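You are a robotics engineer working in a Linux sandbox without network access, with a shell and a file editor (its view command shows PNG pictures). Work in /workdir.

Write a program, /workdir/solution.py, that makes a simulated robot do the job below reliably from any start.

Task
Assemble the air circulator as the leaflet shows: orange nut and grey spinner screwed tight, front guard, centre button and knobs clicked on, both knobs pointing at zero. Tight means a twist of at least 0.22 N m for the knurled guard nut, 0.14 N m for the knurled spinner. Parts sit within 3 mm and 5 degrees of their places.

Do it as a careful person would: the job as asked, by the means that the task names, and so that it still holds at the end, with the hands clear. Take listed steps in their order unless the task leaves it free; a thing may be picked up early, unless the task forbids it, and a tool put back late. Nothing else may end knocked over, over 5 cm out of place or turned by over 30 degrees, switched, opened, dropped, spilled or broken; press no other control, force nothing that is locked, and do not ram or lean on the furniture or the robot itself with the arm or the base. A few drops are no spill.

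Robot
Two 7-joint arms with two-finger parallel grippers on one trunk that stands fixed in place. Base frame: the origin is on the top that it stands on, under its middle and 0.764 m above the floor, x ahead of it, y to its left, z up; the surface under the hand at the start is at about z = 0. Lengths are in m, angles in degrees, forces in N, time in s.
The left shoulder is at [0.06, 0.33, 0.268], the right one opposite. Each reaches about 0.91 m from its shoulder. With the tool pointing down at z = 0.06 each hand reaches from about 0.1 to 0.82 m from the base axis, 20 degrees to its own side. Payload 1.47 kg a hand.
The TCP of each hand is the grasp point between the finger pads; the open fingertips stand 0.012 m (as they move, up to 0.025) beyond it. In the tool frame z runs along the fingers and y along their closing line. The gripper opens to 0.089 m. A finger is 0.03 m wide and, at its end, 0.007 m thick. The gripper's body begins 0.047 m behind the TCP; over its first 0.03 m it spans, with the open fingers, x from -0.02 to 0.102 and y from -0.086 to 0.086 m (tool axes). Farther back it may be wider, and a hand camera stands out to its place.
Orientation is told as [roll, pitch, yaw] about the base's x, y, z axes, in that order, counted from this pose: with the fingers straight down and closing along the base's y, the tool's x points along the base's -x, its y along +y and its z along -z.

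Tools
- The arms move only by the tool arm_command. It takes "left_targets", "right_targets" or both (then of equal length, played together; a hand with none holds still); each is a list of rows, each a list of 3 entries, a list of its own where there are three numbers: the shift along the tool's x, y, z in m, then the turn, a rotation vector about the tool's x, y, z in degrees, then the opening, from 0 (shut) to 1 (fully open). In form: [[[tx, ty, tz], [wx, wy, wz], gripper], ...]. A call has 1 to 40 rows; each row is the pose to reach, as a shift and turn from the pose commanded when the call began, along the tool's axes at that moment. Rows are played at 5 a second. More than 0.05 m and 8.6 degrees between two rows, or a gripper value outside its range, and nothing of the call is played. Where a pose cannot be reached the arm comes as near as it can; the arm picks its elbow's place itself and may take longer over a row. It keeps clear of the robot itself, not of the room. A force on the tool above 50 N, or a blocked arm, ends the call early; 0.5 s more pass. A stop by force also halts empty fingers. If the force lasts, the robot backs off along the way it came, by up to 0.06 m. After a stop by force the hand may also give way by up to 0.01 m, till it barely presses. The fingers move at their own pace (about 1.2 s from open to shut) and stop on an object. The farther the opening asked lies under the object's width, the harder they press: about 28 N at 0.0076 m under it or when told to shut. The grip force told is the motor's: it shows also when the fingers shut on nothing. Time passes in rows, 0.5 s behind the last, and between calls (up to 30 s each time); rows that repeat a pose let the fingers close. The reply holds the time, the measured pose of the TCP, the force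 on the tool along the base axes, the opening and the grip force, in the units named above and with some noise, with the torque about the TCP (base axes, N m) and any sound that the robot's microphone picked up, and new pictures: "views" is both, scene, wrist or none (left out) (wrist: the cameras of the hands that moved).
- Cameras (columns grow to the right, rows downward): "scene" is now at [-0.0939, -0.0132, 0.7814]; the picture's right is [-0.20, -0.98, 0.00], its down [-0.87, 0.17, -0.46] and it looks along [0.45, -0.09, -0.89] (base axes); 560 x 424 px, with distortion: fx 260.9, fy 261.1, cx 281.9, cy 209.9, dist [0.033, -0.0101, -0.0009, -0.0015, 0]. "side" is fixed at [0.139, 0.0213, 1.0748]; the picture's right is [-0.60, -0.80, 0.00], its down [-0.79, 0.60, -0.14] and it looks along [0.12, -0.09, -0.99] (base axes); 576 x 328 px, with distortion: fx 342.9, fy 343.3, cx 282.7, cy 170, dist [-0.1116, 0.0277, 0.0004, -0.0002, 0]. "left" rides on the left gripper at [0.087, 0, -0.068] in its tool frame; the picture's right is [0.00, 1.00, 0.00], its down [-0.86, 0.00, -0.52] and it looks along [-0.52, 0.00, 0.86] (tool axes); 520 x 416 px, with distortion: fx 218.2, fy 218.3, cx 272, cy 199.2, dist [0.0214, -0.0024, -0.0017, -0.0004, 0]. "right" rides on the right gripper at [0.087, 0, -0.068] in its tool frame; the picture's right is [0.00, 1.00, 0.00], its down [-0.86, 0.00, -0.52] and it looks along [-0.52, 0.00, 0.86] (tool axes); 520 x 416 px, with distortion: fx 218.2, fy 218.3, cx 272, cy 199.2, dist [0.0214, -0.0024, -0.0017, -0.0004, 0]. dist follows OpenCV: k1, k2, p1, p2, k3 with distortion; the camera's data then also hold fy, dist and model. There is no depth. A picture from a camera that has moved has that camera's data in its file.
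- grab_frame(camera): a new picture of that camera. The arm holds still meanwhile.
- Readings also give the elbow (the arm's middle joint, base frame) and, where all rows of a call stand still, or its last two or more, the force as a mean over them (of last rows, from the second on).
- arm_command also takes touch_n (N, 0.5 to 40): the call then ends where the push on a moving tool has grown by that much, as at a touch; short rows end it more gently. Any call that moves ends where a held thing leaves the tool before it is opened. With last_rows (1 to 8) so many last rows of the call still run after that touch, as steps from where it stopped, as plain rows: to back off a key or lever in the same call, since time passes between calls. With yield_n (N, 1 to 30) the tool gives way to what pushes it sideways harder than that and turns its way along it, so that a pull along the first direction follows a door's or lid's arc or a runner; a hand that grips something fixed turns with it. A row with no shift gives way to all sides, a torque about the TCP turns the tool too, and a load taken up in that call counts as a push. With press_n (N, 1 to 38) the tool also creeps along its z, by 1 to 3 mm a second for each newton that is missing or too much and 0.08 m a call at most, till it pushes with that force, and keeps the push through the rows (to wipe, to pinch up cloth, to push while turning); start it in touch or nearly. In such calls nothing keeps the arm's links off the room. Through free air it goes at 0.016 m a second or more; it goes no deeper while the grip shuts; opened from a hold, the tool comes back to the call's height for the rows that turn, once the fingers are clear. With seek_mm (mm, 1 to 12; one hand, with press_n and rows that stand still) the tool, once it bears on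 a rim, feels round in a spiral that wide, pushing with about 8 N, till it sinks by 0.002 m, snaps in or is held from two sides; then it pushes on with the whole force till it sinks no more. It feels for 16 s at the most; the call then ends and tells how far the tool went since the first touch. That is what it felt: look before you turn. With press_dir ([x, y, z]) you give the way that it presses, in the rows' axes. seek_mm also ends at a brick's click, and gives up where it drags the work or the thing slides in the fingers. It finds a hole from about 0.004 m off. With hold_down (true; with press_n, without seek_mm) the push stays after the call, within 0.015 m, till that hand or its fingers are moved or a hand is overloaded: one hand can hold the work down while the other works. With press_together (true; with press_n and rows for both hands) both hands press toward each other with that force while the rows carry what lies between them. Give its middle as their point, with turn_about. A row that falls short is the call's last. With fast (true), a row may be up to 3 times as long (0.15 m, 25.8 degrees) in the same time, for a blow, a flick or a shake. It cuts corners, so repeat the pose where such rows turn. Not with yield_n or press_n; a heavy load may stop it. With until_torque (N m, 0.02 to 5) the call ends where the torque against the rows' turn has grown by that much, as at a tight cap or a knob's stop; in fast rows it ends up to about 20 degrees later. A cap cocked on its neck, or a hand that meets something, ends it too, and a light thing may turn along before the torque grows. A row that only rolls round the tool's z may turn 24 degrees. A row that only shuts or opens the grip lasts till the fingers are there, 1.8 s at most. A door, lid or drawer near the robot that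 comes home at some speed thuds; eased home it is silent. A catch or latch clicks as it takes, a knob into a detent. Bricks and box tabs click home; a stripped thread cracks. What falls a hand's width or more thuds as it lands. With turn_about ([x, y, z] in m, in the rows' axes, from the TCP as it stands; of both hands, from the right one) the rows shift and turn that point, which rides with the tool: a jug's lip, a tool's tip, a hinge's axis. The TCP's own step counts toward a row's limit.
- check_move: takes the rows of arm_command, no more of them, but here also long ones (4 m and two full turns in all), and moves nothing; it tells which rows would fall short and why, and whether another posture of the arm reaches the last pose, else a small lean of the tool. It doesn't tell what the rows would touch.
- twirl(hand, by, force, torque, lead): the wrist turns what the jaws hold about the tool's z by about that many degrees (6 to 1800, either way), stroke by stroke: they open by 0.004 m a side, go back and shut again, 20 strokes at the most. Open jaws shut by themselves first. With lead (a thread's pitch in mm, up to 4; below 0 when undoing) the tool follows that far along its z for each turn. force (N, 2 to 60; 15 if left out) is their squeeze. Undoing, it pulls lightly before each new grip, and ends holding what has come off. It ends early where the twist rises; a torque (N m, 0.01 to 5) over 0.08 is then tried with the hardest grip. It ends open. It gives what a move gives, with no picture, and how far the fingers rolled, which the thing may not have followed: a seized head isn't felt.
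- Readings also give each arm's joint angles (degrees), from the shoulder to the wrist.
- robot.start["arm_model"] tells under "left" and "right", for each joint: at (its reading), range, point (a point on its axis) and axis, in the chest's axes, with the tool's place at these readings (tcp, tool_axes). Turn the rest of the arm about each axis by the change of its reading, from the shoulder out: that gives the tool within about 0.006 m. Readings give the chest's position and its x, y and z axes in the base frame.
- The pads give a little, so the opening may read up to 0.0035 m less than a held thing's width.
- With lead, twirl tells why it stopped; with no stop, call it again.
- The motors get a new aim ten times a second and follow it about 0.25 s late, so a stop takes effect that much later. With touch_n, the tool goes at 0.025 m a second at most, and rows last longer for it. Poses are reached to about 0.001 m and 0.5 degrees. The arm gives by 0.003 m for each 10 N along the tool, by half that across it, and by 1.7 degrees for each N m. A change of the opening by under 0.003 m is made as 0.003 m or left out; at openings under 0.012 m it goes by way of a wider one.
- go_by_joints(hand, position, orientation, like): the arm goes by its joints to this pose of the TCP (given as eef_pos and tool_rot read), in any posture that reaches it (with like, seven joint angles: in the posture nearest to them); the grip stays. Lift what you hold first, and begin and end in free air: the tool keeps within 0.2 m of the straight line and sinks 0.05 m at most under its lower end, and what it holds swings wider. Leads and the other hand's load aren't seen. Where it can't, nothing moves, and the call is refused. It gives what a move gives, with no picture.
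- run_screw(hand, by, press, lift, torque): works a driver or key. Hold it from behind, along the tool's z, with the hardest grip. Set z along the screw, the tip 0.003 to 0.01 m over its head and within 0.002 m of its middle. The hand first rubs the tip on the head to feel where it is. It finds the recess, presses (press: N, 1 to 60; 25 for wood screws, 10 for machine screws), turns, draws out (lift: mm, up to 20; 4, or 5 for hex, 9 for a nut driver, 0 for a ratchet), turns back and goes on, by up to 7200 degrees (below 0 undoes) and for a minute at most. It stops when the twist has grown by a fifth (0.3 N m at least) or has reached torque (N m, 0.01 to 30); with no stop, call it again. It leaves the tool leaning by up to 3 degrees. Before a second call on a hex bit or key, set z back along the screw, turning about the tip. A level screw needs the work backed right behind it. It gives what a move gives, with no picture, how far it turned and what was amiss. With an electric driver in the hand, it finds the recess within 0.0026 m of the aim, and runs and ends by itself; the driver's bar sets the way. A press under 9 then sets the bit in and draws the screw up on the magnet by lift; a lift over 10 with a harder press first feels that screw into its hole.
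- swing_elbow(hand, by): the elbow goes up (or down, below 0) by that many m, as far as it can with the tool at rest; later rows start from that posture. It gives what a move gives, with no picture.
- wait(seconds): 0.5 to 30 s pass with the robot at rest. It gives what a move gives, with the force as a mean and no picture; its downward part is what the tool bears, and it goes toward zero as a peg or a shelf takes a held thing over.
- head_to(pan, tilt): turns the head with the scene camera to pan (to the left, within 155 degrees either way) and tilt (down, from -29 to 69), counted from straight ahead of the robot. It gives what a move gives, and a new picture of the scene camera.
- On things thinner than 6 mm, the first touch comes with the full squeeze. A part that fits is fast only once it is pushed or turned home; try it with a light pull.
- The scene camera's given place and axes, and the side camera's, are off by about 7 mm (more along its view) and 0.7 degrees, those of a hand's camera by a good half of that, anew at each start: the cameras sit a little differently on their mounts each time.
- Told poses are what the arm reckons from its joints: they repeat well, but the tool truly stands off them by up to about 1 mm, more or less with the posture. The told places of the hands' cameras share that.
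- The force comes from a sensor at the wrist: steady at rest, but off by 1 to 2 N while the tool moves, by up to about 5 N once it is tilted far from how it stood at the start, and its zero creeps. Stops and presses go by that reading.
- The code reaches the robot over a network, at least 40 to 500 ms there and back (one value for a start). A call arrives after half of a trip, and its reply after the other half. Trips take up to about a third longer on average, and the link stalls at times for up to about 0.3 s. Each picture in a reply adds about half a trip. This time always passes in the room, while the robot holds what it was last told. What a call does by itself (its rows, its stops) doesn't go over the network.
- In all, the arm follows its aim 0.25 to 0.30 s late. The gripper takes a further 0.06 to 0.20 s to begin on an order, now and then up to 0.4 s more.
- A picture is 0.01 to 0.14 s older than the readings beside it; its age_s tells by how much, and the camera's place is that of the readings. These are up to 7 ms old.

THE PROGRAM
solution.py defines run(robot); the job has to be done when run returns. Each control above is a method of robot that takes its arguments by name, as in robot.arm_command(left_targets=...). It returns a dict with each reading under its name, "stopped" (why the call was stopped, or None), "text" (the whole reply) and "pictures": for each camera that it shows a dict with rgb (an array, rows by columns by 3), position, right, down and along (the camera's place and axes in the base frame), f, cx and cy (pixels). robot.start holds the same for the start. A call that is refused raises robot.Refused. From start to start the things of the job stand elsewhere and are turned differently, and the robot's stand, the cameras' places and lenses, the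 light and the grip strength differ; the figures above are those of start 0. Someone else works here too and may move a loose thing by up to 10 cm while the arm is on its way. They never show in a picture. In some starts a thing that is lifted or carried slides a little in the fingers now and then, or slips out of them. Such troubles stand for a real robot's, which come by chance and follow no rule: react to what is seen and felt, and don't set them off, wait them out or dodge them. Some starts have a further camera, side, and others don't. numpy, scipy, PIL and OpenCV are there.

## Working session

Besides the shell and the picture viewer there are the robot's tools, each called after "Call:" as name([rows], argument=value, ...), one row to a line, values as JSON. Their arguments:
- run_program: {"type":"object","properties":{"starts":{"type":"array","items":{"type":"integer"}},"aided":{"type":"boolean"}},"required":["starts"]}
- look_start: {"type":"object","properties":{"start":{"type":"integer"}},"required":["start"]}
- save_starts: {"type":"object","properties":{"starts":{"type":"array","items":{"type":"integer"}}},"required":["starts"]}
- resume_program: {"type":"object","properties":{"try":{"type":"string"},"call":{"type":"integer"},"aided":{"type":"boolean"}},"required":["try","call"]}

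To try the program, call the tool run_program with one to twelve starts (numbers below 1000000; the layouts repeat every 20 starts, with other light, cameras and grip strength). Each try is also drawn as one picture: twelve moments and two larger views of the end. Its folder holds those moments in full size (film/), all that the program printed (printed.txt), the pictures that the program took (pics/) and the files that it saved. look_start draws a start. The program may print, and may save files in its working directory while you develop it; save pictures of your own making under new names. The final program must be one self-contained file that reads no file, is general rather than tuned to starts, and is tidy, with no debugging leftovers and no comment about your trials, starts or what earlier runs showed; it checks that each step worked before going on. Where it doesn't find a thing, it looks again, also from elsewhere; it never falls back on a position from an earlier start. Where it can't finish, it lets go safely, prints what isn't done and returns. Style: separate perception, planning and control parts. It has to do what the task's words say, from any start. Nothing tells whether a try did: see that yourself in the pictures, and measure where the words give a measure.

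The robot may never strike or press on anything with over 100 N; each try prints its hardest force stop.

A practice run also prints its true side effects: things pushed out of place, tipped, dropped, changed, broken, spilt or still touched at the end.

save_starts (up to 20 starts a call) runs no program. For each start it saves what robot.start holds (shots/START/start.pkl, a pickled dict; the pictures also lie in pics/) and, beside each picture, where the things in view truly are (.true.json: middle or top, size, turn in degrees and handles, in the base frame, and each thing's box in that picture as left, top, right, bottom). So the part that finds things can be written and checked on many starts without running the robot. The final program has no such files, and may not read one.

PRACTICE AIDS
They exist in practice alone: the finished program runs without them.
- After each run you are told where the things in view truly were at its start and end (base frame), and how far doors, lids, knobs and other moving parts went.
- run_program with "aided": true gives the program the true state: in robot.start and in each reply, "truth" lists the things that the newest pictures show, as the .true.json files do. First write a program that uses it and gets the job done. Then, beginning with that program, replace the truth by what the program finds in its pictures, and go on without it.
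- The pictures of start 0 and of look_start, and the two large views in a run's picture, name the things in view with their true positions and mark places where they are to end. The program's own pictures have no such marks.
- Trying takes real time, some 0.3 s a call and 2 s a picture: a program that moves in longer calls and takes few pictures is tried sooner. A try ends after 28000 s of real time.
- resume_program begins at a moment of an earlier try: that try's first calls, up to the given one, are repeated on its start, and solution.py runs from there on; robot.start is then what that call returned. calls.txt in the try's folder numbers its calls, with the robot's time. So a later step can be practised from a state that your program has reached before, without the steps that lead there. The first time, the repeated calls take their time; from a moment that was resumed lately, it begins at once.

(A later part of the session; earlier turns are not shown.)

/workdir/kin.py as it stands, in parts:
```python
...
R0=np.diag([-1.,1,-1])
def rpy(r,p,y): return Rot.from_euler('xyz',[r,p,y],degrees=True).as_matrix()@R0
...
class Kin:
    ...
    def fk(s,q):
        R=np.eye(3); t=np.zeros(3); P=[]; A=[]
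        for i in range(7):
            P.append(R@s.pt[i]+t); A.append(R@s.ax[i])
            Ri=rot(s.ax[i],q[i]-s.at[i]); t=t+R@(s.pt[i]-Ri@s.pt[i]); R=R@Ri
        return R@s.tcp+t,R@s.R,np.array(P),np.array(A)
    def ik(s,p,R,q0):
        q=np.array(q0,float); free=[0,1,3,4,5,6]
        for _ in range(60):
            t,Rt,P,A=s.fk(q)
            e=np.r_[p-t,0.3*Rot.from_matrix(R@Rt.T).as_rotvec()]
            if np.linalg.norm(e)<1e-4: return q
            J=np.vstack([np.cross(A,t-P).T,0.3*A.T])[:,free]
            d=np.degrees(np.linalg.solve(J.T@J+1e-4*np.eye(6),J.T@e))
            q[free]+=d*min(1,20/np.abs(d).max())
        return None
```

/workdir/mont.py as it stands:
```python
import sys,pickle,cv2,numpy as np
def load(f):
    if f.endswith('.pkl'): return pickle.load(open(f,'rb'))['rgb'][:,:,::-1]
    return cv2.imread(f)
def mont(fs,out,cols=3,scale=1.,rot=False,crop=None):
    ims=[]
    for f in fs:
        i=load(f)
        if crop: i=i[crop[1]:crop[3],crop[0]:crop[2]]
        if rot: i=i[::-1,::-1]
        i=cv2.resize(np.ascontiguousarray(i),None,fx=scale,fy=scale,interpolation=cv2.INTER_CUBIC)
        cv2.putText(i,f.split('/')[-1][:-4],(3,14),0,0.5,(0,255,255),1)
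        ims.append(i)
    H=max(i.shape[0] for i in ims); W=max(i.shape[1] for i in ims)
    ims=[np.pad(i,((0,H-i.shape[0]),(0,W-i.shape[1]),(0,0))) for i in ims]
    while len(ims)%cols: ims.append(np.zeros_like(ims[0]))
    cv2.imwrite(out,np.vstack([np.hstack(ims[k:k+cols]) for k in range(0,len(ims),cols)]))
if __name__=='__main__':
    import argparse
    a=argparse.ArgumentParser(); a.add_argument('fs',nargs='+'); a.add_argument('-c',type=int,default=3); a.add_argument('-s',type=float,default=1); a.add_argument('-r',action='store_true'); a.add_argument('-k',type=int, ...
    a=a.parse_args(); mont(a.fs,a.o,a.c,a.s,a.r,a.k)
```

Call:
run_program(starts=[12])

```text
start 12: the program ran to its end; ended at 35 s after 47 calls; force stops 0; side effects: none; picture: runs/005_start12/film.png
truly, at the start (base frame, m): fan motor stand middle [0.272, 0.07, 0.082], turned -90.0 degrees; rear fan guard middle [0.36, 0.345, 0.032], turned -90.0 degrees; fan rotor middle [0.204, 0.232, 0.022], turned -90.0 degrees; knurled guard nut middle [0.305, -0.055, 0.015], turned -90.0 degrees; knurled spinner middle [0.21, -0.055, 0.019], turned -90.0 degrees; front fan guard middle [0.36, -0.2, 0.038], turned -90.0 degrees; centre button middle [0.205, -0.13, 0.017], turned -90.0 degrees; fan control knob middle [0.205, 0.36, 0.018], turned -90.0 degrees; fan control knob middle [0.205, -0.22, 0.018], turned -90.0 degrees; air circulator leaflet middle [0.585, 0.15, 0.133], turned -90.0 degrees; air circulator kit board middle [0.295, 0.07, 0.005], turned -90.0 degrees; rubber mallet middle [0.31, -0.4, 0.029], turned 6.0 degrees; tape measure middle [0.57, -0.125, 0.033], turned -60.0 degrees; spray bottle trigger middle [0.617, -0.466, 0.225], turned to -0.0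 degrees (shut 0.0, open 20.0)
truly, at the end (base frame, m): fan motor stand middle [0.272, 0.07, 0.082], turned -90.0 degrees; rear fan guard middle [0.36, 0.345, 0.032], turned -90.0 degrees; fan rotor middle [0.204, 0.232, 0.022], turned -90.0 degrees; knurled guard nut middle [0.305, -0.055, 0.015], turned -90.0 degrees; knurled spinner middle [0.21, -0.055, 0.019], turned -90.0 degrees; front fan guard middle [0.36, -0.2, 0.038], turned -90.0 degrees; centre button middle [0.205, -0.13, 0.017], turned -90.0 degrees; fan control knob middle [0.205, 0.36, 0.018], turned -90.0 degrees; fan control knob middle [0.205, -0.22, 0.018], turned -90.0 degrees; tool box lid middle [0.4, -0.687, 0.166], turned to -0.0 degrees (shut 0.0, open 105.0); right tool box catch middle [0.288, -0.577, 0.132], turned to 0.0 degrees (shut 0.0, open 100.0); left tool box catch middle [0.512, -0.577, 0.132], turned to 0.0 degrees (shut 0.0, open 100.0); air circulator leaflet middle [0.585, 0.15, 0.133], turned -90.0 degrees; blue cloth middle [0.45, 0.545, 0.012], its own corners [[0.405, 0.594, 0.003], [0.4, 0.584, 0.009], [0.385, 0.574, 0.009], [0.402, 0.592, 0.021]], 29% lying open; spray bottle trigger middle [0.617, -0.466, 0.225], turned to -0.0 degrees (shut 0.0, open 20.0); air circulator kit board middle [0.295, 0.07, 0.005], turned -90.0 degrees
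truly, parts that move: spray bottle trigger turns from 0 (shut) to 20 (open) degrees: -0 at the start, -0 to -0 on the way, -0 at the end; tool box lid turns from 0 (shut) to 105 (open) degrees: -0 at the start, -0 to -0 on the way, -0 at the end; right tool box catch turns from 0 (shut) to 100 (open) degrees: 0 at the start, 0 to 0 on the way, 0 at the end; left tool box catch turns from 0 (shut) to 100 (open) degrees: 0 at the start, 0 to 0 on the way, 0 at the end
e arm would meet the other arm; short by 0.135 m and 14.0 degrees; no clear posture reaches the last pose from here; it does with the tool turned by [21.0, 21.0, 0.0] degrees about the base axes)
right (0.205, 0.42, 0.03) 180 right hand would fall short: row 1, 2, 3 (row 1: the arm is stretched; short by 0.099 m and 16.0 degrees; no clear posture reaches the last pose from here)
right (0.205, 0.42, 0.03) 225 right hand would fall short: row 1, 2, 3 (row 1: the arm is stretched; short by 0.1 m and 3.0 degrees; no clear posture reaches the last pose from here)
right (0.205, 0.42, 0.03) -90 right hand would fall short: row 1, 2, 3 (row 1: the arm is stretched; short by 0.1 m and 9.0 degrees; no clear posture reaches the last pose from here)
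right (0.205, 0.46, 0.03) 180 right hand would fall short: row 1, 2, 3 (row 1: the arm is stretched; short by 0.145 m and 20.0 degrees; no clear posture reaches the last pose from here)
right (0.205, 0.46, 0.03) 225 right hand would fall short: row 1, 2, 3 (row 1: the arm is stretched; short by 0.145 m and 4.0 degrees; no clear posture reaches the last pose from here)
right (0.205, 0.46, 0.03) -90 right hand would fall short: row 1, 2, 3 (row 1: the arm is stretched; short by 0.145 m and 12.0 degrees; no clear posture reaches the last pose from here)
dict_keys(['stopped', 'text', 'right hand would fall short', 'pictures'])
right [ 0.3  -0.6   0.42] 131.6335393365702 [-48. -20.   0. 105.   0.  95.  -0.] None [0.2996, -0.6004, 0.4198] [0.2, 0.0, 131.3] [-49.7, -19.8, 1.0, 105.1, 0.2, 94.6, 0.0] 3.6999999999999993
left [0.35 0.33 0.3 ] -180.0 [ -0. -38.   0. 138.  -0.  80.  -0.] None [0.3504, 0.33, 0.2998] [0.0, 0.1, 180.0] [-0.2, -37.6, 0.2, 138.0, 0.1, 79.5, -0.1] 1.8999999999999986
left (0.205, 0.2, 0.03) 180 every row is in reach
left (0.205, 0.232, 0.03) 180 every row is in reach
left (0.205, 0.3, 0.03) 180 left hand would fall short: row 3 (row 3: joint 2, 4 at its end (1 is at the shoulder); short by 0.057 m and 0.0 degrees; another posture of the arm reaches the last pose)
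left (0.205, 0.36, 0.03) 180 left hand would fall short: row 3 (row 3: joint 2, 4 at its end (1 is at the shoulder); short by 0.057 m and 0.0 degrees; another posture of the arm reaches the last pose)
left (0.205, 0.42, 0.03) 180 left hand would fall short: row 3 (row 3: joint 2, 4 at its end (1 is at the shoulder); short by 0.012 m and 0.0 degrees; another posture of the arm reaches the last pose)
left (0.205, 0.46, 0.03) 180 every row is in reach
```

```bash
cd /workdir; head -48 runs/005_start12/printed.txt | cut -c1-330
```

```text
left [0.3  0.6  0.42] -131.6335393365702 [-48. -20.   0. 105.  -0.  95.  -0.] None [0.3, 0.6002, 0.4198] [0.1, 0.3, -131.6] [-49.4, -20.0, 0.7, 105.4, 0.3, 94.3, -0.3] 3.5
clock: 3.5
left_eef_pos: [0.3, 0.6002, 0.4198]
left_tool_rot: [0.1, 0.3, -131.6]
left_contact_force: [-0.2, -0.1, 0.0]
left_moment: [0.01, -0.03, 0.0]
left_finger_gap: 0.0888
left_finger_force: 0.1
left_joint angles: [-49.4, -20.0, 0.7, 105.4, 0.3, 94.3, -0.3]
left_elbow: [0.0269, 0.291, 0.5612]
rig
right [0.31 0.07 0.3 ] -122.00538320808352 [ 58.  -1.   0. 107.   0.  75.  -0.] None [0.3099, 0.0702, 0.3006] [0.1, -0.1, -122.0] [59.7, -1.4, -1.6, 106.5, -0.2, 75.0, 0.1] 3.5
[0.31, 0.0698, 0.3005] [0.1, -0.1, -122.0]
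[0.31, 0.0698, 0.3005] [0.1, -0.1, -122.0]
[0, 0, 0.04] (0, 0, 0) [0.3104, 0.0701, 0.2599] [0.1, -0.1, -122.0] [59.3, -0.6, -1.3, 112.2, -0.1, 68.5, 0.0]
     [0.3103, 0.0701, 0.2597] [0.1, -0.1, -122.0] [0.2, 0.2, -0.2]
[0, 0, 0] (0, 0, 0) [0.3103, 0.0701, 0.2596] [0.1, -0.1, -122.0] [59.3, -0.6, -1.3, 112.3, -0.1, 68.4, 0.0]
     [0.3103, 0.0701, 0.2596] [0.1, -0.1, -122.0] [0.1, 0.0, -0.1]
[0, 0, 0.0005] (0, 0, 0) [0.3103, 0.0701, 0.2596] [0.1, -0.1, -122.0] [59.3, -0.6, -1.3, 112.3, -0.1, 68.4, 0.0]
     [0.3103, 0.0701, 0.2596] [0.1, -0.1, -122.0] [0.1, 0.0, -0.1]
[0, 0, 0.0005] (0, 0, 0) [0.3104, 0.0701, 0.2588] [0.1, -0.1, -122.0] [59.3, -0.5, -1.2, 112.4, -0.1, 68.2, 0.0]
     [0.3104, 0.0701, 0.2589] [0.1, -0.1, -122.0] [0.2, 0.0, 0.1]
[0, 0, -0.0005] (0, 0, 0) [0.3102, 0.07, 0.2599] [0.1, -0.1, -122.0] [59.2, -0.6, -1.2, 112.3, -0.1, 68.4, 0.0]
     [0.3102, 0.07, 0.2599] [0.1, -0.1, -122.0] [0.2, 0.0, -0.1]
[0, 0, -0.0005] (0, 0, 0) [0.3102, 0.07, 0.2599] [0.1, -0.1, -122.0] [59.3, -0.6, -1.2, 112.3, -0.1, 68.4, 0.0]
     [0.3102, 0.07, 0.2599] [0.1, -0.1, -122.0] [0.4, 0.0, -0.1]
[0, 0, -0.04] (0, 0, 0) [0.3096, 0.0696, 0.2995] [0.1, -0.1, -122.0] [58.9, -1.5, -0.8, 106.8, -0.1, 74.8, 0.1]
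     [0.3099, 0.0698, 0.2999] [0.1, -0.1, -122.0] [0.1, 0.1, 0.1]
[0, 0, 0] [0, 0, 20] [0.3099, 0.0699, 0.2999] [0.1, -0.1, -142.1] [58.2, -1.4, -0.2, 106.6, 0.0, 74.9, 20.1]
     [0.3098, 0.0699, 0.2998] [0.1, -0.1, -142.1] [0.1, 0.0, -0.1]
[0, 0, 0] [0, 0, -20] [0.3098, 0.0699, 0.2998] [0.1, -0.1, -121.6] [58.0, -1.4, 0.1, 106.7, -0.1, 74.8, -0.3]
     [0.3098, 0.07, 0.2998] [0.1, -0.1, -121.9] [0.2, 0.1, 0.0]
[0, 0, 0] [0.3, 0, 0] [0.3098, 0.07, 0.2998] [0.1, -0.1, -121.9] [58.0, -1.4, 0.1, 106.7, -0.1, 74.8, 0.0]
     [0.3098, 0.07, 0.2998] [0.1, -0.1, -121.9] [0.2, 0.2, 0.0]
[0, 0, 0] [-0.3, 0, 0] [0.3098, 0.07, 0.2998] [0.1, -0.1, -121.9] [58.0, -1.4, 0.1, 106.7, -0.1, 74.8, 0.0]
     [0.3098, 0.07, 0.2998] [0.1, -0.1, -121.9] [0.1, 0.0, 0.0]
right (0.205, 0.3, 0.03) 180 right hand would fall short: row 1, 2, 3 (row 1: the arm would meet the other arm; short by 0.038 m and 9.0 degrees; no clear posture reaches the last pose from here; it does with the tool turned by [0.0, 15.0, 0.0] degrees about the base axes)
right (0.205, 0.3, 0.03) 225 right hand would fall short: row 1, 2, 3 (row 1: the arm would meet the other arm; short by 0.051 m and 2.0 degrees; no clear posture reaches the last pose from here; it does with the tool turned by [11.0, 11.0, 0.0] degrees about the base axes)
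right (0.205, 0.3, 0.03) -90 right hand would fall short: row 1, 2, 3 (row 1: the arm would meet the other arm; short by 0.098 m and 13.0 degrees; no clear posture reaches the last pose from here; it does with the tool turned by [0.0, 15.0, 0.0] degrees about the base axes)
right (0.205, 0.36, 0.03) 180 right hand would fall short: row 1, 2, 3 (row 1: the arm is stretched; short by 0.028 m and 5.0 degrees; no clear posture reaches the last pose from here; it does with the tool turned by [11.0, 11.0, 0.0] degrees about the base axes)
right (0.205, 0.36, 0.03) 225 right hand would fall short: row 1, 2, 3 (row 1: the arm is stretched; short by 0.028 m and 1.0 degrees; no clear posture reaches the last pose from here; it does with the tool turned by [11.0, 11.0, 0.0] degrees about the base axes)
right (0.205, 0.36, 0.03) -90 right hand would fall short: row 1, 2, 3 (row 1: the arm would meet the other arm; short by 0.135 m and 14.0 degrees; no clear posture reaches the last pose from here; it does with the tool turned by [21.0, 21.0, 0.0] degrees about the base axes)
right (0.205, 0.42, 0.03) 180 right hand would fall short: row 1, 2, 3 (row 1: the arm is stretched; short by 0.099 m and 16.0 degrees; no clear posture reaches the last pose from here)
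right (0.205, 0.42, 0.03) 225 right hand would fall short: row 1, 2, 3 (row 1: the arm is stretched; short by 0.1 m and 3.0 degrees; no clear posture reaches the last pose from here)
right (0.205, 0.42, 0.03) -90 right hand would fall short: row 1, 2, 3 (row 1: the arm is stretched; short by 0.1 m and 9.0 degrees; no clear posture reaches the last pose from here)
right (0.205, 0.46, 0.03) 180 right hand would fall short: row 1, 2, 3 (row 1: the arm is stretched; short by 0.145 m and 20.0 degrees; no clear posture reaches the last pose from here)
right (0.205, 0.46, 0.03) 225 right hand would fall short: row 1, 2, 3 (row 1: the arm is stretched; short by 0.145 m and 4.0 degrees; no clear posture reaches the last pose from here)
right (0.205, 0.46, 0.03) -90 right hand would fall short: row 1, 2, 3 (row 1: the arm is stretched; short by 0.145 m and 12.0 degrees; no clear posture reaches the last pose from here)
```

```bash
cd /workdir; python3 - <<'E'
import re
s=open('kin.py').read()
s=s.replace("def ik(s,p,R,q0):\n        q=np.array(q0,float); free=[0,1,3,4,5,6]","def ik(s,p,R,q0,fix=2):\n        q=np.array(q0,float); free=[i for i in range(7) if i!=fix]")
open('kin.py','w').write(s)
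E
python3 -c "
from kin import *
import pickle
np.set_printoptions(precision=2,suppress=True,linewidth=200)
d=pickle.load(open('shots/12/start.pkl','rb'))
h='left';sg=1
k=Kin(d,h)
for p in [(0.205,0.33,0.03),(0.205,0.33,0.15),(0.205,0.33,0.25),(0.18,0.33,0.03),(0.27,0.33,0.03),(0.27,0.33,0.2),(0.35,0.33,0.03),(0.35,0.33,0.25)]:
  for j5 in [170,155,135,110]:
    p=np.array(p)*[1,sg,1]; az=np.degrees(np.arctan2(p[1]-0.33*sg,p[0]-0.06))
    q=k.ik(p,rpy(0,0,az+180),[-sg*az,-20,0,160,j5,-30,-j5],4); print(h,p,round(az),q, None if q is None else k.fk(q)[2][3])
"

```

```text
left [0.2  0.33 0.03] 0 [  34.83   -7.6   -30.02  164.46  170.    -22.43 -165.72] [0.08 0.35 0.56]
left [0.2  0.33 0.03] 0 [  63.14  -12.74  -51.41  165.98  155.    -24.07 -144.52] [0.08 0.38 0.56]
left [0.2  0.33 0.03] 0 [  80.79  -23.68  -61.5   169.66  135.    -29.94 -117.65] [0.09 0.43 0.55]
left [0.2  0.33 0.03] 0 [ 95.87 -51.41 -73.55 175.2  110.   -52.91 -89.91] [0.13 0.54 0.46]
left [0.2  0.33 0.15] 0 [  23.88  -30.54  -15.68  157.73  170.    -52.29 -163.56] [-0.03  0.39  0.55]
left [0.2  0.33 0.15] 0 [  55.14  -39.71  -33.94  159.58  155.    -57.59 -138.2 ] [-0.    0.47  0.52]
left [0.2  0.33 0.15] 0 [ 93.02 -69.86 -47.89 165.21 135.   -80.08 -98.07] [0.11 0.59 0.4 ]
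left [0.2  0.33 0.15] 0 None None
left [0.2  0.33 0.25] 0 [  29.28  -38.17  -15.5   145.31  170.    -72.09 -159.92] [-0.06  0.41  0.53]
left [0.2  0.33 0.25] 0 [  70.53  -52.29  -31.82  147.86  155.    -80.78 -125.98] [0.02 0.53 0.48]
left [0.2  0.33 0.25] 0 None None
left [0.2  0.33 0.25] 0 None None
left [0.18 0.33 0.03] 0 [  24.37  -11.87  -18.66  169.3   170.    -22.27 -164.66] [0.06 0.35 0.56]
left [0.18 0.33 0.03] 0 [  51.77  -16.35  -37.83  170.95  155.    -24.12 -141.87] [0.06 0.38 0.56]
left [0.18 0.33 0.03] 0 [  74.72  -27.39  -51.93  174.86  135.    -30.81 -113.21] [0.07 0.44 0.54]
left [0.18 0.33 0.03] 0 [ 94.63 -56.49 -69.66 180.55 110.   -56.3  -84.76] [0.13 0.56 0.44]
left [0.27 0.33 0.03] 0 [ -43.09    5.72   46.68  151.65  170.    -24.76 -167.46] [0.13 0.35 0.56]
left [0.27 0.33 0.03] 0 [ 113.48  -11.16 -104.75  153.    155.    -26.3  -148.86] [0.13 0.37 0.55]
left [0.27 0.33 0.03] 0 [ 105.06  -21.74  -90.48  156.31  135.    -31.59 -125.04] [0.14 0.42 0.54]
left [0.27 0.33 0.03] 0 [104.27 -47.85 -85.47 161.45 110.   -51.86 -99.52] [0.16 0.52 0.47]
left [0.27 0.33 0.2 ] 0 [  31.67  -21.47  -23.94  141.22  170.    -58.94 -165.58] [0.02 0.38 0.56]
left [0.27 0.33 0.2 ] 0 [  64.84  -32.58  -44.78  142.87  155.    -63.83 -143.44] [0.04 0.46 0.53]
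left [0.27 0.33 0.2 ] 0 [  95.53  -60.79  -53.41  147.61  135.    -82.34 -110.2 ] [0.13 0.57 0.44]
left [0.27 0.33 0.2 ] 0 None None
left [0.35 0.33 0.03] 0 [ -15.1    16.14   18.17  135.04  170.    -29.96 -168.92] [0.19 0.35 0.54]
left [0.35 0.33 0.03] 0 [ -34.59   19.28   42.16  136.29  155.    -31.64 -152.42] [0.19 0.38 0.53]
left [0.35 0.33 0.03] 0 [ 127.48  -28.05 -114.45  139.29  135.    -37.26 -131.27] [0.19 0.43 0.52]
left [0.35 0.33 0.03] 0 [ 115.59  -52.34  -96.57  143.96  110.    -56.81 -108.71] [0.21 0.52 0.44]
left [0.35 0.33 0.25] 0 [  61.77  -11.39  -53.96  120.21  170.    -66.86 -167.68] [0.08 0.37 0.56]
left [0.35 0.33 0.25] 0 [  86.4   -25.93  -66.2   121.68  155.    -71.21 -148.93] [0.1  0.44 0.54]
left [0.35 0.33 0.25] 0 [ 104.35  -52.05  -63.42  125.62  135.    -85.91 -122.44] [0.16 0.53 0.47]
left [0.35 0.33 0.25] 0 None None
```

```bash
cd /workdir; cat > ctl0.py <<'E'
import numpy as np, pickle
from scipy.spatial.transform import Rotation as Rot
from kin import *
np.set_printoptions(precision=4,suppress=True,linewidth=200)
def wrap(a): return (a+180)%360-180
def tip(g):
    s=(g/2-0.009)/0.055
    return 0.012+0.055*np.sqrt(1-s*s)-0.04204
class Link:
    def __init__(s,robot):
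        s.r=robot; s.st=dict(robot.start); s.truth={}; s.note(robot.start)
    def note(s,rep):
        for t in rep.get('truth') or []: s.truth.setdefault(t['name'],[]).append(t)
    def __call__(s,name,**kw):
        rep=getattr(s.r,name)(**kw); s.st.update(rep); s.note(rep)
        extra=[l for l in rep['text'].split('\n') if not l.startswith(('clock','left_','right_','chest','head pan','left joints','right joints','taken','truth'))]
        if extra or rep['stopped']: print('   !',name,rep['stopped'],extra)
        return rep
    def true(s,name,cam='scene'):
        rep=s('grab_frame',camera=cam)
        return [(t['centre'],t['yaw'],t['tilt'],t['foot_top_z']) for t in rep['truth'] if name in t['name']]
class Hand:
    def __init__(s,L,h,start=None):
        s.L=L; s.h=h; s.sg=1 if h=='left' else -1
        s.K=Kin(start or L.r.start,h); s.sync(); s.g=L.st[h+'_finger_gap']/0.089
        if L.st[h+'_finger_force']>5: s.g=0.
        s.g=min(1.,s.g)
    def __getitem__(s,k): return s.L.st[s.h+'_'+k]
    def meas(s): return np.array(s['eef_pos']),rpy(*s['tool_rot'])
    def sync(s): s.p,s.R=s.meas()
    def show(s,tag=''): print(tag,s.h,'t',s.L.st['clock'],s['eef_pos'],s['tool_rot'],'F',s['contact_force'],'M',s['moment'],'gap',s['finger_gap'],s['finger_force'],'q',np.round(s['joint angles']).astype(int))
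    def az(s,p): return np.degrees(np.arctan2(p[1]-0.33*s.sg,p[0]-0.06))
    def posture(s,p,R,flip=0):
        az=s.az(p); p=np.array(p,float)
        if flip: q=s.K.ik(p,R,[s.sg*(-az+25*flip),-30,-15*flip*s.sg,155,165*flip*s.sg,-50,0],4)
        else: q=s.K.ik(p,R,[-s.sg*az,0,0,110,0,70,0])
        q[6]=wrap(q[6]); return q
    def go(s,p,yaw,flip=0,R=None):
        R=rpy(0,0,yaw) if R is None else R
        q=s.posture(p,R,flip)
        o=Rot.from_matrix(R@R0.T).as_euler('xyz',degrees=True)
        r=s.L('go_by_joints',hand=s.h,position=[float(x) for x in p],orientation=[float(x) for x in o],like=[float(x) for x in q])
        s.p,s.R=np.array(p,float),R
        if np.linalg.norm(s.meas()[0]-s.p)>0.002: s.sync()
        return r
    def rows(s,p=None,R=None,g=None,step=0.04,ang=8.,hold=0):
        p=s.p if p is None else np.array(p,float); R=s.R if R is None else (rpy(0,0,R) if np.isscalar(R) else R)
        if g is not None: s.g=float(np.clip(g/0.089,0,1))
        d=s.R.T@(p-s.p); w=Rot.from_matrix(s.R.T@R).as_rotvec(degrees=True)
        n=int(max(1,np.ceil(np.linalg.norm(d)/step-1e-6),np.ceil(np.linalg.norm(w)/ang-1e-6)))
        return [[list(map(float,d*min(k,n)/n)),list(map(float,w*min(k,n)/n)),s.g] for k in range(1,n+1+hold)],p,R
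    def move(s,p=None,R=None,g=None,step=0.04,ang=8.,hold=0,**kw):
        rows,p,R=s.rows(p,R,g,step,ang,hold)
        r=s.L('arm_command',**{s.h+'_targets':rows},**kw)
        s.p,s.R=p,R
        if r['stopped'] or 'press_n' in kw or 'yield_n' in kw: s.sync()
        return r
    def up(s,dz,**kw): return s.move(s.p+[0,0,dz],**kw)
    def grip(s,g,**kw): return s.move(g=g,**kw)
    def shot(s,tag,cam=None):
        rep=s.move(hold=0) if cam is None else None
        rep=s.L('grab_frame',camera=cam or s.h)
        d=dict(rep['pictures'][cam or s.h]); d['st']={k:v for k,v in s.L.st.items() if k not in('pictures','text')}; d['hand']=s.h
        pickle.dump(d,open(f'{tag}.pkl','wb')); return d
E
cat > solution.py <<'E'
import sys,os
sys.path.insert(0,'/workdir')
from ctl0 import *
def run(robot):
    L=Link(robot); l=Hand(L,'left'); r=Hand(L,'right')
    # gripper photos
    r.go([0.33,-0.10,0.42],-135,R=rpy(0,0,-90)@Rot.from_euler('y',-45,degrees=True).as_matrix() if 0 else rpy(0,0,90)@Rot.from_euler('y',-50,degrees=True).as_matrix())
    r.show()
    l.go([0.33,0.13,0.33],180)
    r.shot('g0'); l.grip(0.03); r.shot('g1')
    l.move(R=90); r.shot('g2'); l.move(R=135,g=0.089)
    r.go([0.3,-0.55,0.40],140)
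    l.go([0.205,0.36,0.22],-135,flip=1); l.show('flip'); l.shot('flip','scene')
    l.move([0.205,0.36,0.10],g=0.045); l.show()
    l.move([0.205,0.36,0.036]); l.show(); l.shot('k0')
    l.grip(0); l.show('grip')
    l.up(0.18); l.show()
    l.go([0.203,0.101,0.25],-135); l.show(); l.shot('k1')
    l.move([0.203,0.101,0.08]); l.show(); l.shot('k2'); print(L.true('knob'))
    l.up(-0.025,touch_n=3,step=0.002); l.show('touch'); print(L.true('knob'))
    l.move(hold=20,press_n=30,seek_mm=4); l.show('seek'); l.shot('k3'); print(L.true('knob'))
    l.grip(0.045); l.up(0.05); l.shot('k4'); print(L.true('knob'))
E
```

```text
(no output)
```

Call:
run_program(starts=[12], aided=true)

```text
start 12: the program ran to its end; ended at 69 s after 38 calls; force stops 0; side effects: none; picture: runs/006_start12/film.png
truly, at the start (base frame, m): fan motor stand middle [0.272, 0.07, 0.082], turned -90.0 degrees; rear fan guard middle [0.36, 0.345, 0.032], turned -90.0 degrees; fan rotor middle [0.204, 0.232, 0.022], turned -90.0 degrees; knurled guard nut middle [0.305, -0.055, 0.015], turned -90.0 degrees; knurled spinner middle [0.21, -0.055, 0.019], turned -90.0 degrees; front fan guard middle [0.36, -0.2, 0.038], turned -90.0 degrees; centre button middle [0.205, -0.13, 0.017], turned -90.0 degrees; fan control knob middle [0.205, 0.36, 0.018], turned -90.0 degrees; fan control knob middle [0.205, -0.22, 0.018], turned -90.0 degrees; air circulator leaflet middle [0.585, 0.15, 0.133], turned -90.0 degrees; air circulator kit board middle [0.295, 0.07, 0.005], turned -90.0 degrees; rubber mallet middle [0.31, -0.4, 0.029], turned 6.0 degrees; tape measure middle [0.57, -0.125, 0.033], turned -60.0 degrees; spray bottle trigger middle [0.617, -0.466, 0.225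], turned to -0.0 degrees (shut 0.0, open 20.0)
truly, at the end (base frame, m): fan motor stand middle [0.272, 0.07, 0.082], turned -90.0 degrees; rear fan guard middle [0.36, 0.345, 0.032], turned -90.0 degrees; fan rotor middle [0.205, 0.231, 0.022], turned -90.0 degrees; knurled guard nut middle [0.305, -0.055, 0.015], turned -90.0 degrees; knurled spinner middle [0.21, -0.055, 0.019], turned -90.0 degrees; front fan guard middle [0.36, -0.2, 0.038], turned -90.0 degrees; centre button middle [0.205, -0.13, 0.017], turned -90.0 degrees; fan control knob middle [0.204, 0.366, 0.018], turned -85.0 degrees; fan control knob middle [0.205, -0.22, 0.018], turned -90.0 degrees; air circulator kit board middle [0.295, 0.07, 0.005], turned -90.0 degrees; right tool box catch middle [0.288, -0.577, 0.132], turned to 0.0 degrees (shut 0.0, open 100.0); tool box lid middle [0.4, -0.687, 0.166], turned to -0.0 degrees (shut 0.0, open 105.0); left tool box catch middle [0.512, -0.577, 0.132], turned to 0.0 degrees (shut 0.0, open 100.0); spray bottle trigger middle [0.617, -0.466, 0.225], turned to -0.0 degrees (shut 0.0, open 20.0); air circulator leaflet middle [0.585, 0.15, 0.133], turned -90.0 degrees; tool box middle [0.4, -0.69, 0.062], turned -180.0 degrees
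truly, parts that move: spray bottle trigger turns from 0 (shut) to 20 (open) degrees: -0 at the start, -0 to -0 on the way, -0 at the end; right tool box catch turns from 0 (shut) to 100 (open) degrees: 0 at the start, 0 to 0 on the way, 0 at the end; tool box lid turns from 0 (shut) to 105 (open) degrees: -0 at the start, -0 to -0 on the way, -0 at the end; left tool box catch turns from 0 (shut) to 100 (open) degrees: 0 at the start, 0 to 0 on the way, 0 at the end
 right t 5.3 [0.3304, -0.0999, 0.4204] [0.1, -50.1, 90.2] F [0.0, -0.5, -0.2] M [0.06, 0.0, -0.01] gap 0.0888 0.1 q [ 10 -40   0 135  50  79  93]
flip left t 25.5 [0.2048, 0.3601, 0.2199] [-0.1, 0.2, -135.1] F [0.0, -0.1, -0.4] M [0.0, 0.0, -0.01] gap 0.0888 0.0 q [  31  -40  -23  150  164  -68 -117]
 left t 26.8 [0.2053, 0.3596, 0.0999] [-0.1, 0.1, -135.0] F [-0.2, -0.2, -0.2] M [0.02, -0.03, 0.0] gap 0.0452 0.0 q [  33  -26  -32  162  159  -43 -115]
 left t 27.8 [0.2043, 0.3614, 0.0392] [-1.0, 0.3, -135.0] F [-2.3, 1.3, 5.2] M [0.02, -0.17, 0.01] gap 0.0484 3.2 q [  39  -11  -41  164  161  -26 -119]
grip left t 34.2 [0.2047, 0.3606, 0.0364] [0.0, -0.2, -135.1] F [-1.9, 1.0, 4.9] M [0.07, -0.02, 0.0] gap 0.0244 21.6 q [  40  -11  -44  164  162  -25 -121]
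 left t 35.8 [0.2047, 0.3598, 0.2157] [0.1, -0.2, -135.1] F [0.0, -0.3, -0.1] M [0.03, 0.0, -0.01] gap 0.0244 21.5 q [  31  -40  -24  150  164  -68 -117]
 left t 41.0 [0.2028, 0.1009, 0.2503] [0.1, -0.2, -135.0] F [-0.1, -0.1, -0.2] M [0.01, -0.01, 0.0] gap 0.0244 21.6 q [ 55 -42   2 149   2  73 101]
 left t 43.4 [0.2029, 0.1008, 0.0796] [-0.1, 0.1, -135.0] F [-0.4, 0.0, -0.2] M [-0.01, -0.06, -0.01] gap 0.0244 21.1 q [ 54 -24   4 168   3  36 101]
[([0.204, 0.367, 0.018], -85.0, 0, [0.009, 0.026]), ([0.205, -0.22, 0.018], -90.0, 0, [0.009, 0.026])]
   ! arm_command stopped in row 11 (left hand): the force on the tool changed by as much as was asked; the commanded pose now lies on the row's line, as far along as the tool got ["stopped in row 11 (left hand): the force on the tool changed by as much as was asked; the commanded pose now lies on the row's line, as far along as the tool got"]
touch left t 47.2 [0.2028, 0.1014, 0.0621] [-0.1, 0.1, -135.0] F [-0.2, -0.5, 0.1] M [0.07, -0.03, -0.01] gap 0.0244 21.6 q [ 54 -20   5 168   3  31 101]
[([0.204, 0.367, 0.018], -85.0, 0, [0.009, 0.026]), ([0.205, -0.22, 0.018], -90.0, 0, [0.009, 0.026])]
   ! arm_command None ['the left tool went since the first touch: [0.0001, 0.0003, 0.0]']
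seek left t 64.5 [0.2032, 0.1014, 0.0619] [0.2, 0.0, -134.1] F [0.6, 0.9, 8.3] M [-0.03, -0.09, -0.04] gap 0.0244 21.1 q [ 52 -20   7 169   4  31 101]
[([0.204, 0.366, 0.018], -85.0, 0, [0.009, 0.026]), ([0.205, -0.22, 0.018], -90.0, 0, [0.009, 0.026])]
[([0.204, 0.366, 0.018], -85.0, 0, [0.009, 0.026]), ([0.205, -0.22, 0.018], -90.0, 0, [0.009, 0.026])]
```

```bash
cd /workdir; D=runs/006_start12; python3 mont.py $D/{g0,g1,g2,flip,k0,k1,k2,k3,k4}.pkl -c 3 -s 1.1
```

```text
(no output)
```

View /workdir/v/m.png

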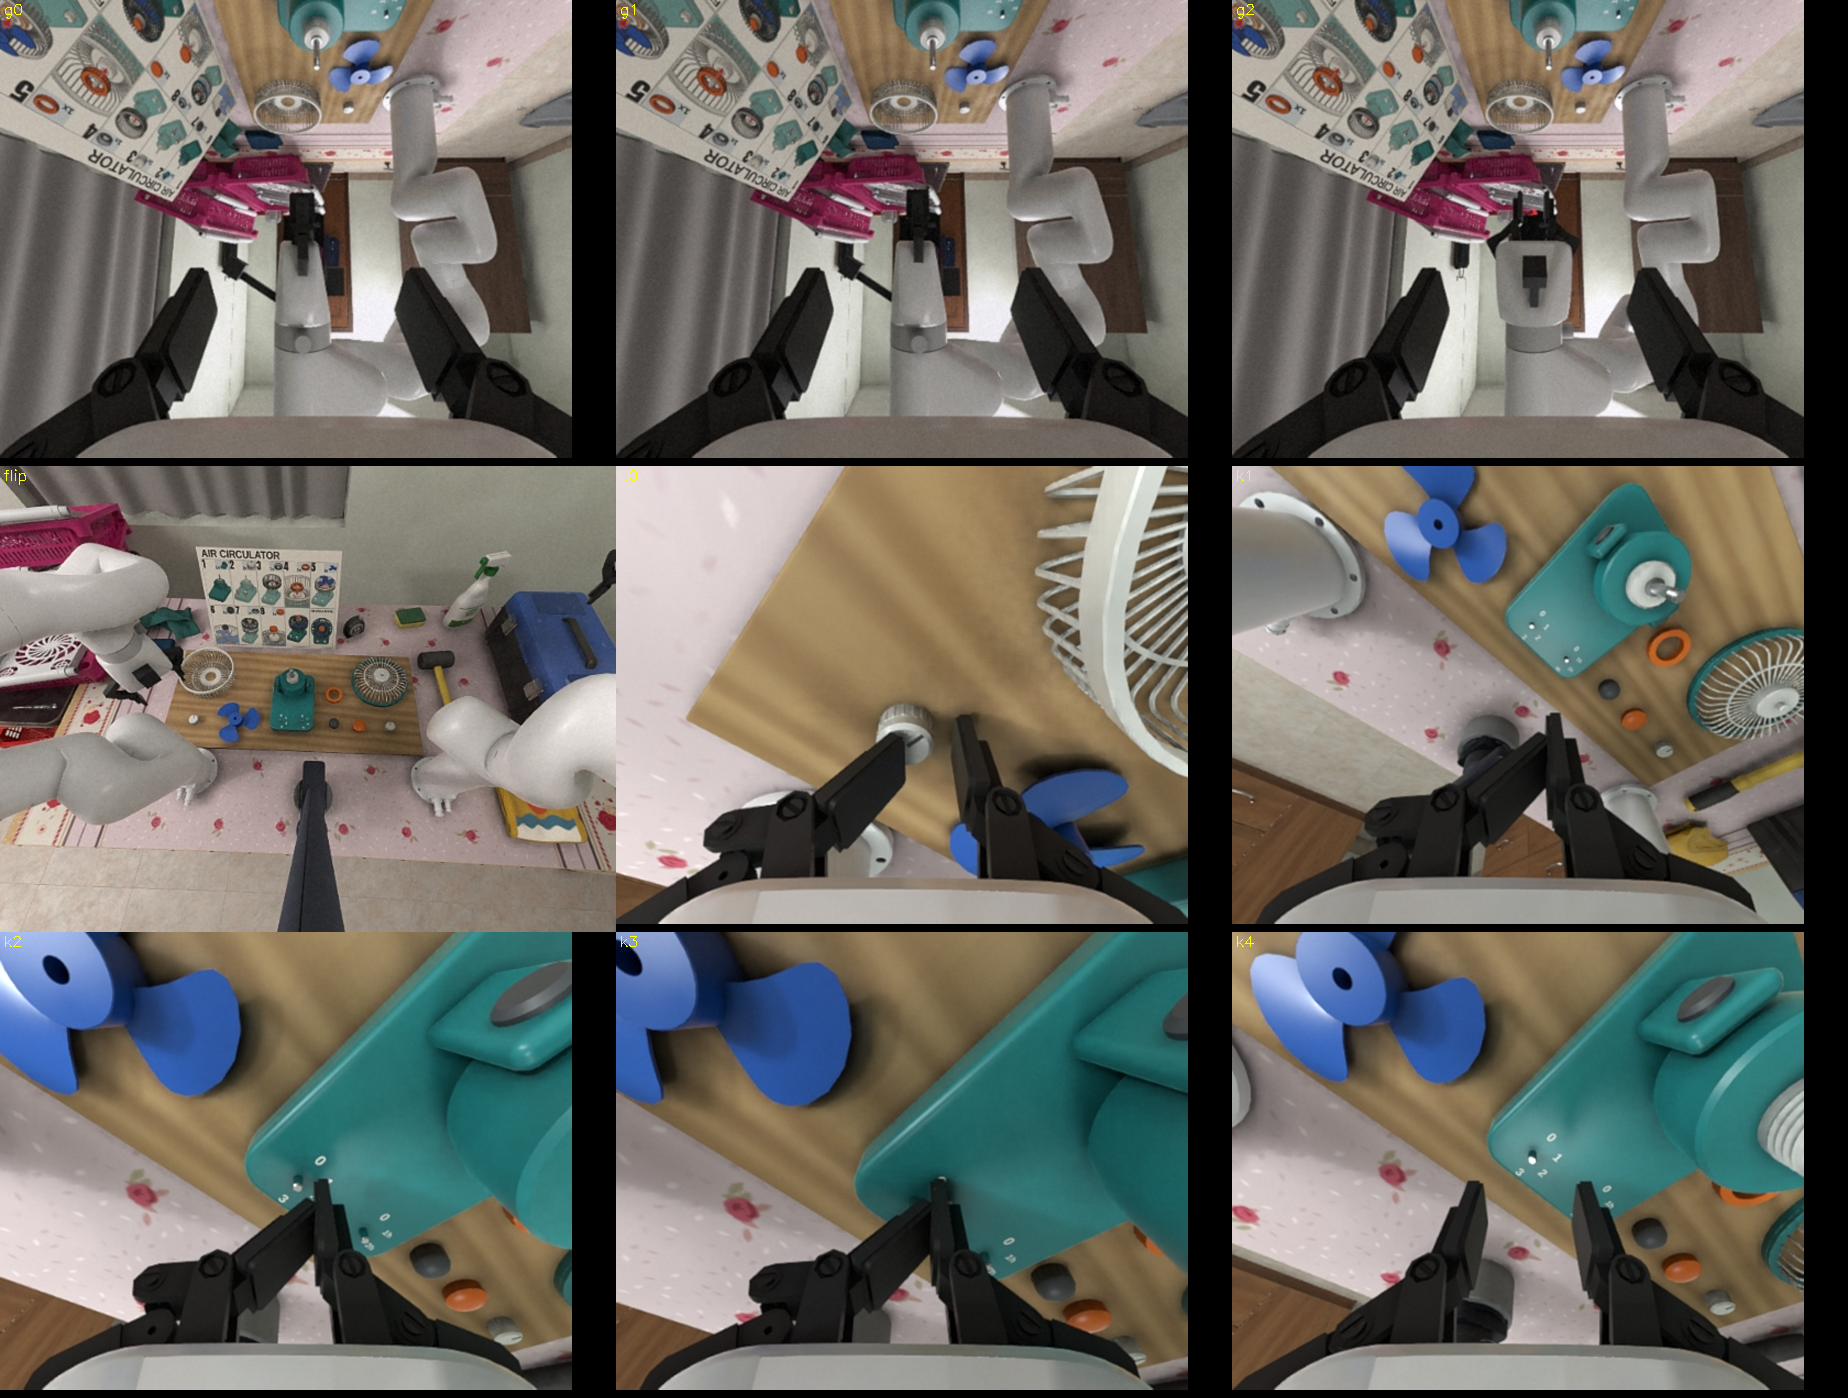

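```bash
cd /workdir; cat >> ctl0.py <<'E'
def near(L,name,p,cam):
    T=L.true(name,cam)
    t=min(T,key=lambda t:np.linalg.norm(np.array(t[0][:2])-p[:2])); return np.array(t[0]),t[1],t[2],t[3]
E
cat > solution.py <<'E'
import sys,os
sys.path.insert(0,'/workdir')
from ctl0 import *
def run(robot):
    L=Link(robot); l=Hand(L,'left'); r=Hand(L,'right')
    r.go([0.3,-0.55,0.40],140)
    def pick(h,name,p,yaw,z,g,flip=0):
        h.go([p[0],p[1],0.22],yaw,flip=flip)
        for zz in (0.13,0.07,0.06):
            t=near(L,name,np.array(p),h.h); print(t); p=t[0]
            h.move([p[0],p[1],zz],g=g,hold=1)
        t=near(L,name,np.array(p),h.h); print(t)
        h.move([p[0],p[1],z],step=0.01); h.show()
        h.grip(0); h.show('grip'); h.up(0.18); h.show()
        t2=near(L,name,np.array(p),h.h); print(t2)
        return t2[1]
    ky=pick(l,'knob',[0.205,0.36],-135,0.036,0.05,1)
    yaw=-135+(-90-ky)
    l.go([0.203,0.101,0.25],yaw); l.show(); l.shot('k1')
    l.move([0.203,0.101,0.08]); l.show(); l.shot('k2'); print(L.true('knob'))
    l.up(-0.025,touch_n=3,step=0.002); l.show('touch'); print(L.true('knob'))
    l.move(hold=5,press_n=30,seek_mm=4); l.show('seek'); l.shot('k3'); print(L.true('knob'))
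    l.grip(0.045); l.up(0.05); l.shot('k4'); print(L.true('knob'))
    l.up(0.15); l.go([0.3,0.55,0.4],-140)
    ky=pick(r,'knob',[0.205,-0.22],135,0.036,0.05,1)
    yaw=135+(-90-ky)-30
    r.go([0.203,0.039,0.25],yaw); r.show()
    r.move([0.203,0.039,0.08]); r.show(); r.shot('k5'); print(L.true('knob'))
    r.up(-0.025,touch_n=3,step=0.002); r.show('touch'); print(L.true('knob'))
    r.move(hold=5,press_n=30,seek_mm=4); r.show('seek'); r.shot('k6'); print(L.true('knob'))
    r.move(R=yaw+30,ang=3,until_torque=0.15); r.show('turn'); print(L.true('knob'))
    r.grip(0.045); r.up(0.05); r.shot('k7'); print(L.true('knob'))
E
cat > tl.sh <<'E'
D=$(ls -d runs/* | sort | tail -1); cut -c1-${1:-260} $D/printed.txt
E
```

```text
(no output)
```

Call:
run_program(starts=[12], aided=true)

```text
start 12: the program crashed; ended at 16 s after 14 calls; force stops 0; side effects: sf knob0 is still touched; picture: runs/007_start12/film.png
truly, at the start (base frame, m): fan motor stand middle [0.272, 0.07, 0.082], turned -90.0 degrees; rear fan guard middle [0.36, 0.345, 0.032], turned -90.0 degrees; fan rotor middle [0.204, 0.232, 0.022], turned -90.0 degrees; knurled guard nut middle [0.305, -0.055, 0.015], turned -90.0 degrees; knurled spinner middle [0.21, -0.055, 0.019], turned -90.0 degrees; front fan guard middle [0.36, -0.2, 0.038], turned -90.0 degrees; centre button middle [0.205, -0.13, 0.017], turned -90.0 degrees; fan control knob middle [0.205, 0.36, 0.018], turned -90.0 degrees; fan control knob middle [0.205, -0.22, 0.018], turned -90.0 degrees; air circulator leaflet middle [0.585, 0.15, 0.133], turned -90.0 degrees; air circulator kit board middle [0.295, 0.07, 0.005], turned -90.0 degrees; rubber mallet middle [0.31, -0.4, 0.029], turned 6.0 degrees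; tape measure middle [0.57, -0.125, 0.033], turned -60.0 degrees; spray bottle trigger middle [0.617, -0.466, 0.225], turned to -0.0 degrees (shut 0.0, open 20.0)
truly, at the end (base frame, m): fan motor stand middle [0.272, 0.07, 0.082], turned -90.0 degrees; rear fan guard middle [0.36, 0.345, 0.032], turned -90.0 degrees; fan rotor middle [0.204, 0.232, 0.022], turned -90.0 degrees; knurled guard nut middle [0.305, -0.055, 0.015], turned -90.0 degrees; knurled spinner middle [0.21, -0.055, 0.019], turned -90.0 degrees; front fan guard middle [0.36, -0.2, 0.038], turned -90.0 degrees; centre button middle [0.205, -0.13, 0.017], turned -90.0 degrees; fan control knob middle [0.205, 0.36, 0.198], turned -90.0 degrees; fan control knob middle [0.205, -0.22, 0.018], turned -90.0 degrees; right tool box catch middle [0.288, -0.577, 0.132], turned to 0.0 degrees (shut 0.0, open 100.0); tool box lid middle [0.4, -0.687, 0.166], turned to -0.0 degrees (shut 0.0, open 105.0); left tool box catch middle [0.512, -0.577, 0.132], turned to 0.0 degrees (shut 0.0, open 100.0); blue cloth middle [0.45, 0.545, 0.012], its own corners [[0.405, 0.594, 0.003], [0.4, 0.584, 0.009], [0.385, 0.574, 0.009], [0.402, 0.592, 0.021]], 29% lying open; air circulator kit board middle [0.295, 0.07, 0.005], turned -90.0 degrees; spray bottle trigger middle [0.617, -0.466, 0.225], turned to -0.0 degrees (shut 0.0, open 20.0); tool box middle [0.4, -0.69, 0.062], turned -180.0 degrees
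truly, parts that move: spray bottle trigger turns from 0 (shut) to 20 (open) degrees: -0 at the start, -0 to -0 on the way, -0 at the end; right tool box catch turns from 0 (shut) to 100 (open) degrees: 0 at the start, 0 to 0 on the way, 0 at the end; tool box lid turns from 0 (shut) to 105 (open) degrees: -0 at the start, -0 to -0 on the way, -0 at the end; left tool box catch turns from 0 (shut) to 100 (open) degrees: 0 at the start, 0 to 0 on the way, 0 at the end
(array([0.205, 0.36 , 0.018]), -90.0, 0, [0.009, 0.026])
(array([0.205, 0.36 , 0.018]), -90.0, 0, [0.009, 0.026])
(array([0.205, 0.36 , 0.018]), -90.0, 0, [0.009, 0.026])
(array([0.205, 0.36 , 0.018]), -90.0, 0, [0.009, 0.026])
 left t 12.7 [0.2053, 0.3603, 0.0357] [-0.1, 0.0, -134.9] F [-0.1, -0.1, -0.1] M [0.0, -0.01, 0.0] gap 0.05 0.1 q [  39  -10  -42  164  163  -25 -122]
grip left t 14.0 [0.2054, 0.3603, 0.0357] [-0.1, 0.0, -134.9] F [-0.1, -0.1, -0.1] M [0.0, -0.03, 0.0] gap 0.0268 28.2 q [  39  -11  -42  164  163  -25 -122]
 left t 15.6 [0.2047, 0.3601, 0.2156] [-0.1, 0.0, -135.0] F [-0.2, 0.0, -0.8] M [-0.01, -0.04, -0.02] gap 0.0268 27.8 q [  31  -39  -24  150  164  -68 -116]
(array([0.205, 0.36 , 0.198]), -90.0, 0, [0.189, 0.206])
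Traceback (most recent call last):
  File "solution.py", line 19, in run
    l.go([0.203,0.101,0.25],yaw); l.show(); l.shot('k1')
    ~~~~^^^^^^^^^^^^^^^^^^^^^^^^
  File "/workdir/ctl0.py", line 42, in go
    r=s.L('go_by_joints',hand=s.h,position=[float(x) for x in p],orientation=[float(x) for x in o],like=[float(x) for x in q])
  File "/workdir/ctl0.py", line 15, in __call__
    rep=getattr(s.r,name)(**kw); s.st.update(rep); s.note(rep)
Refused: it found no way there; nothing moved
```

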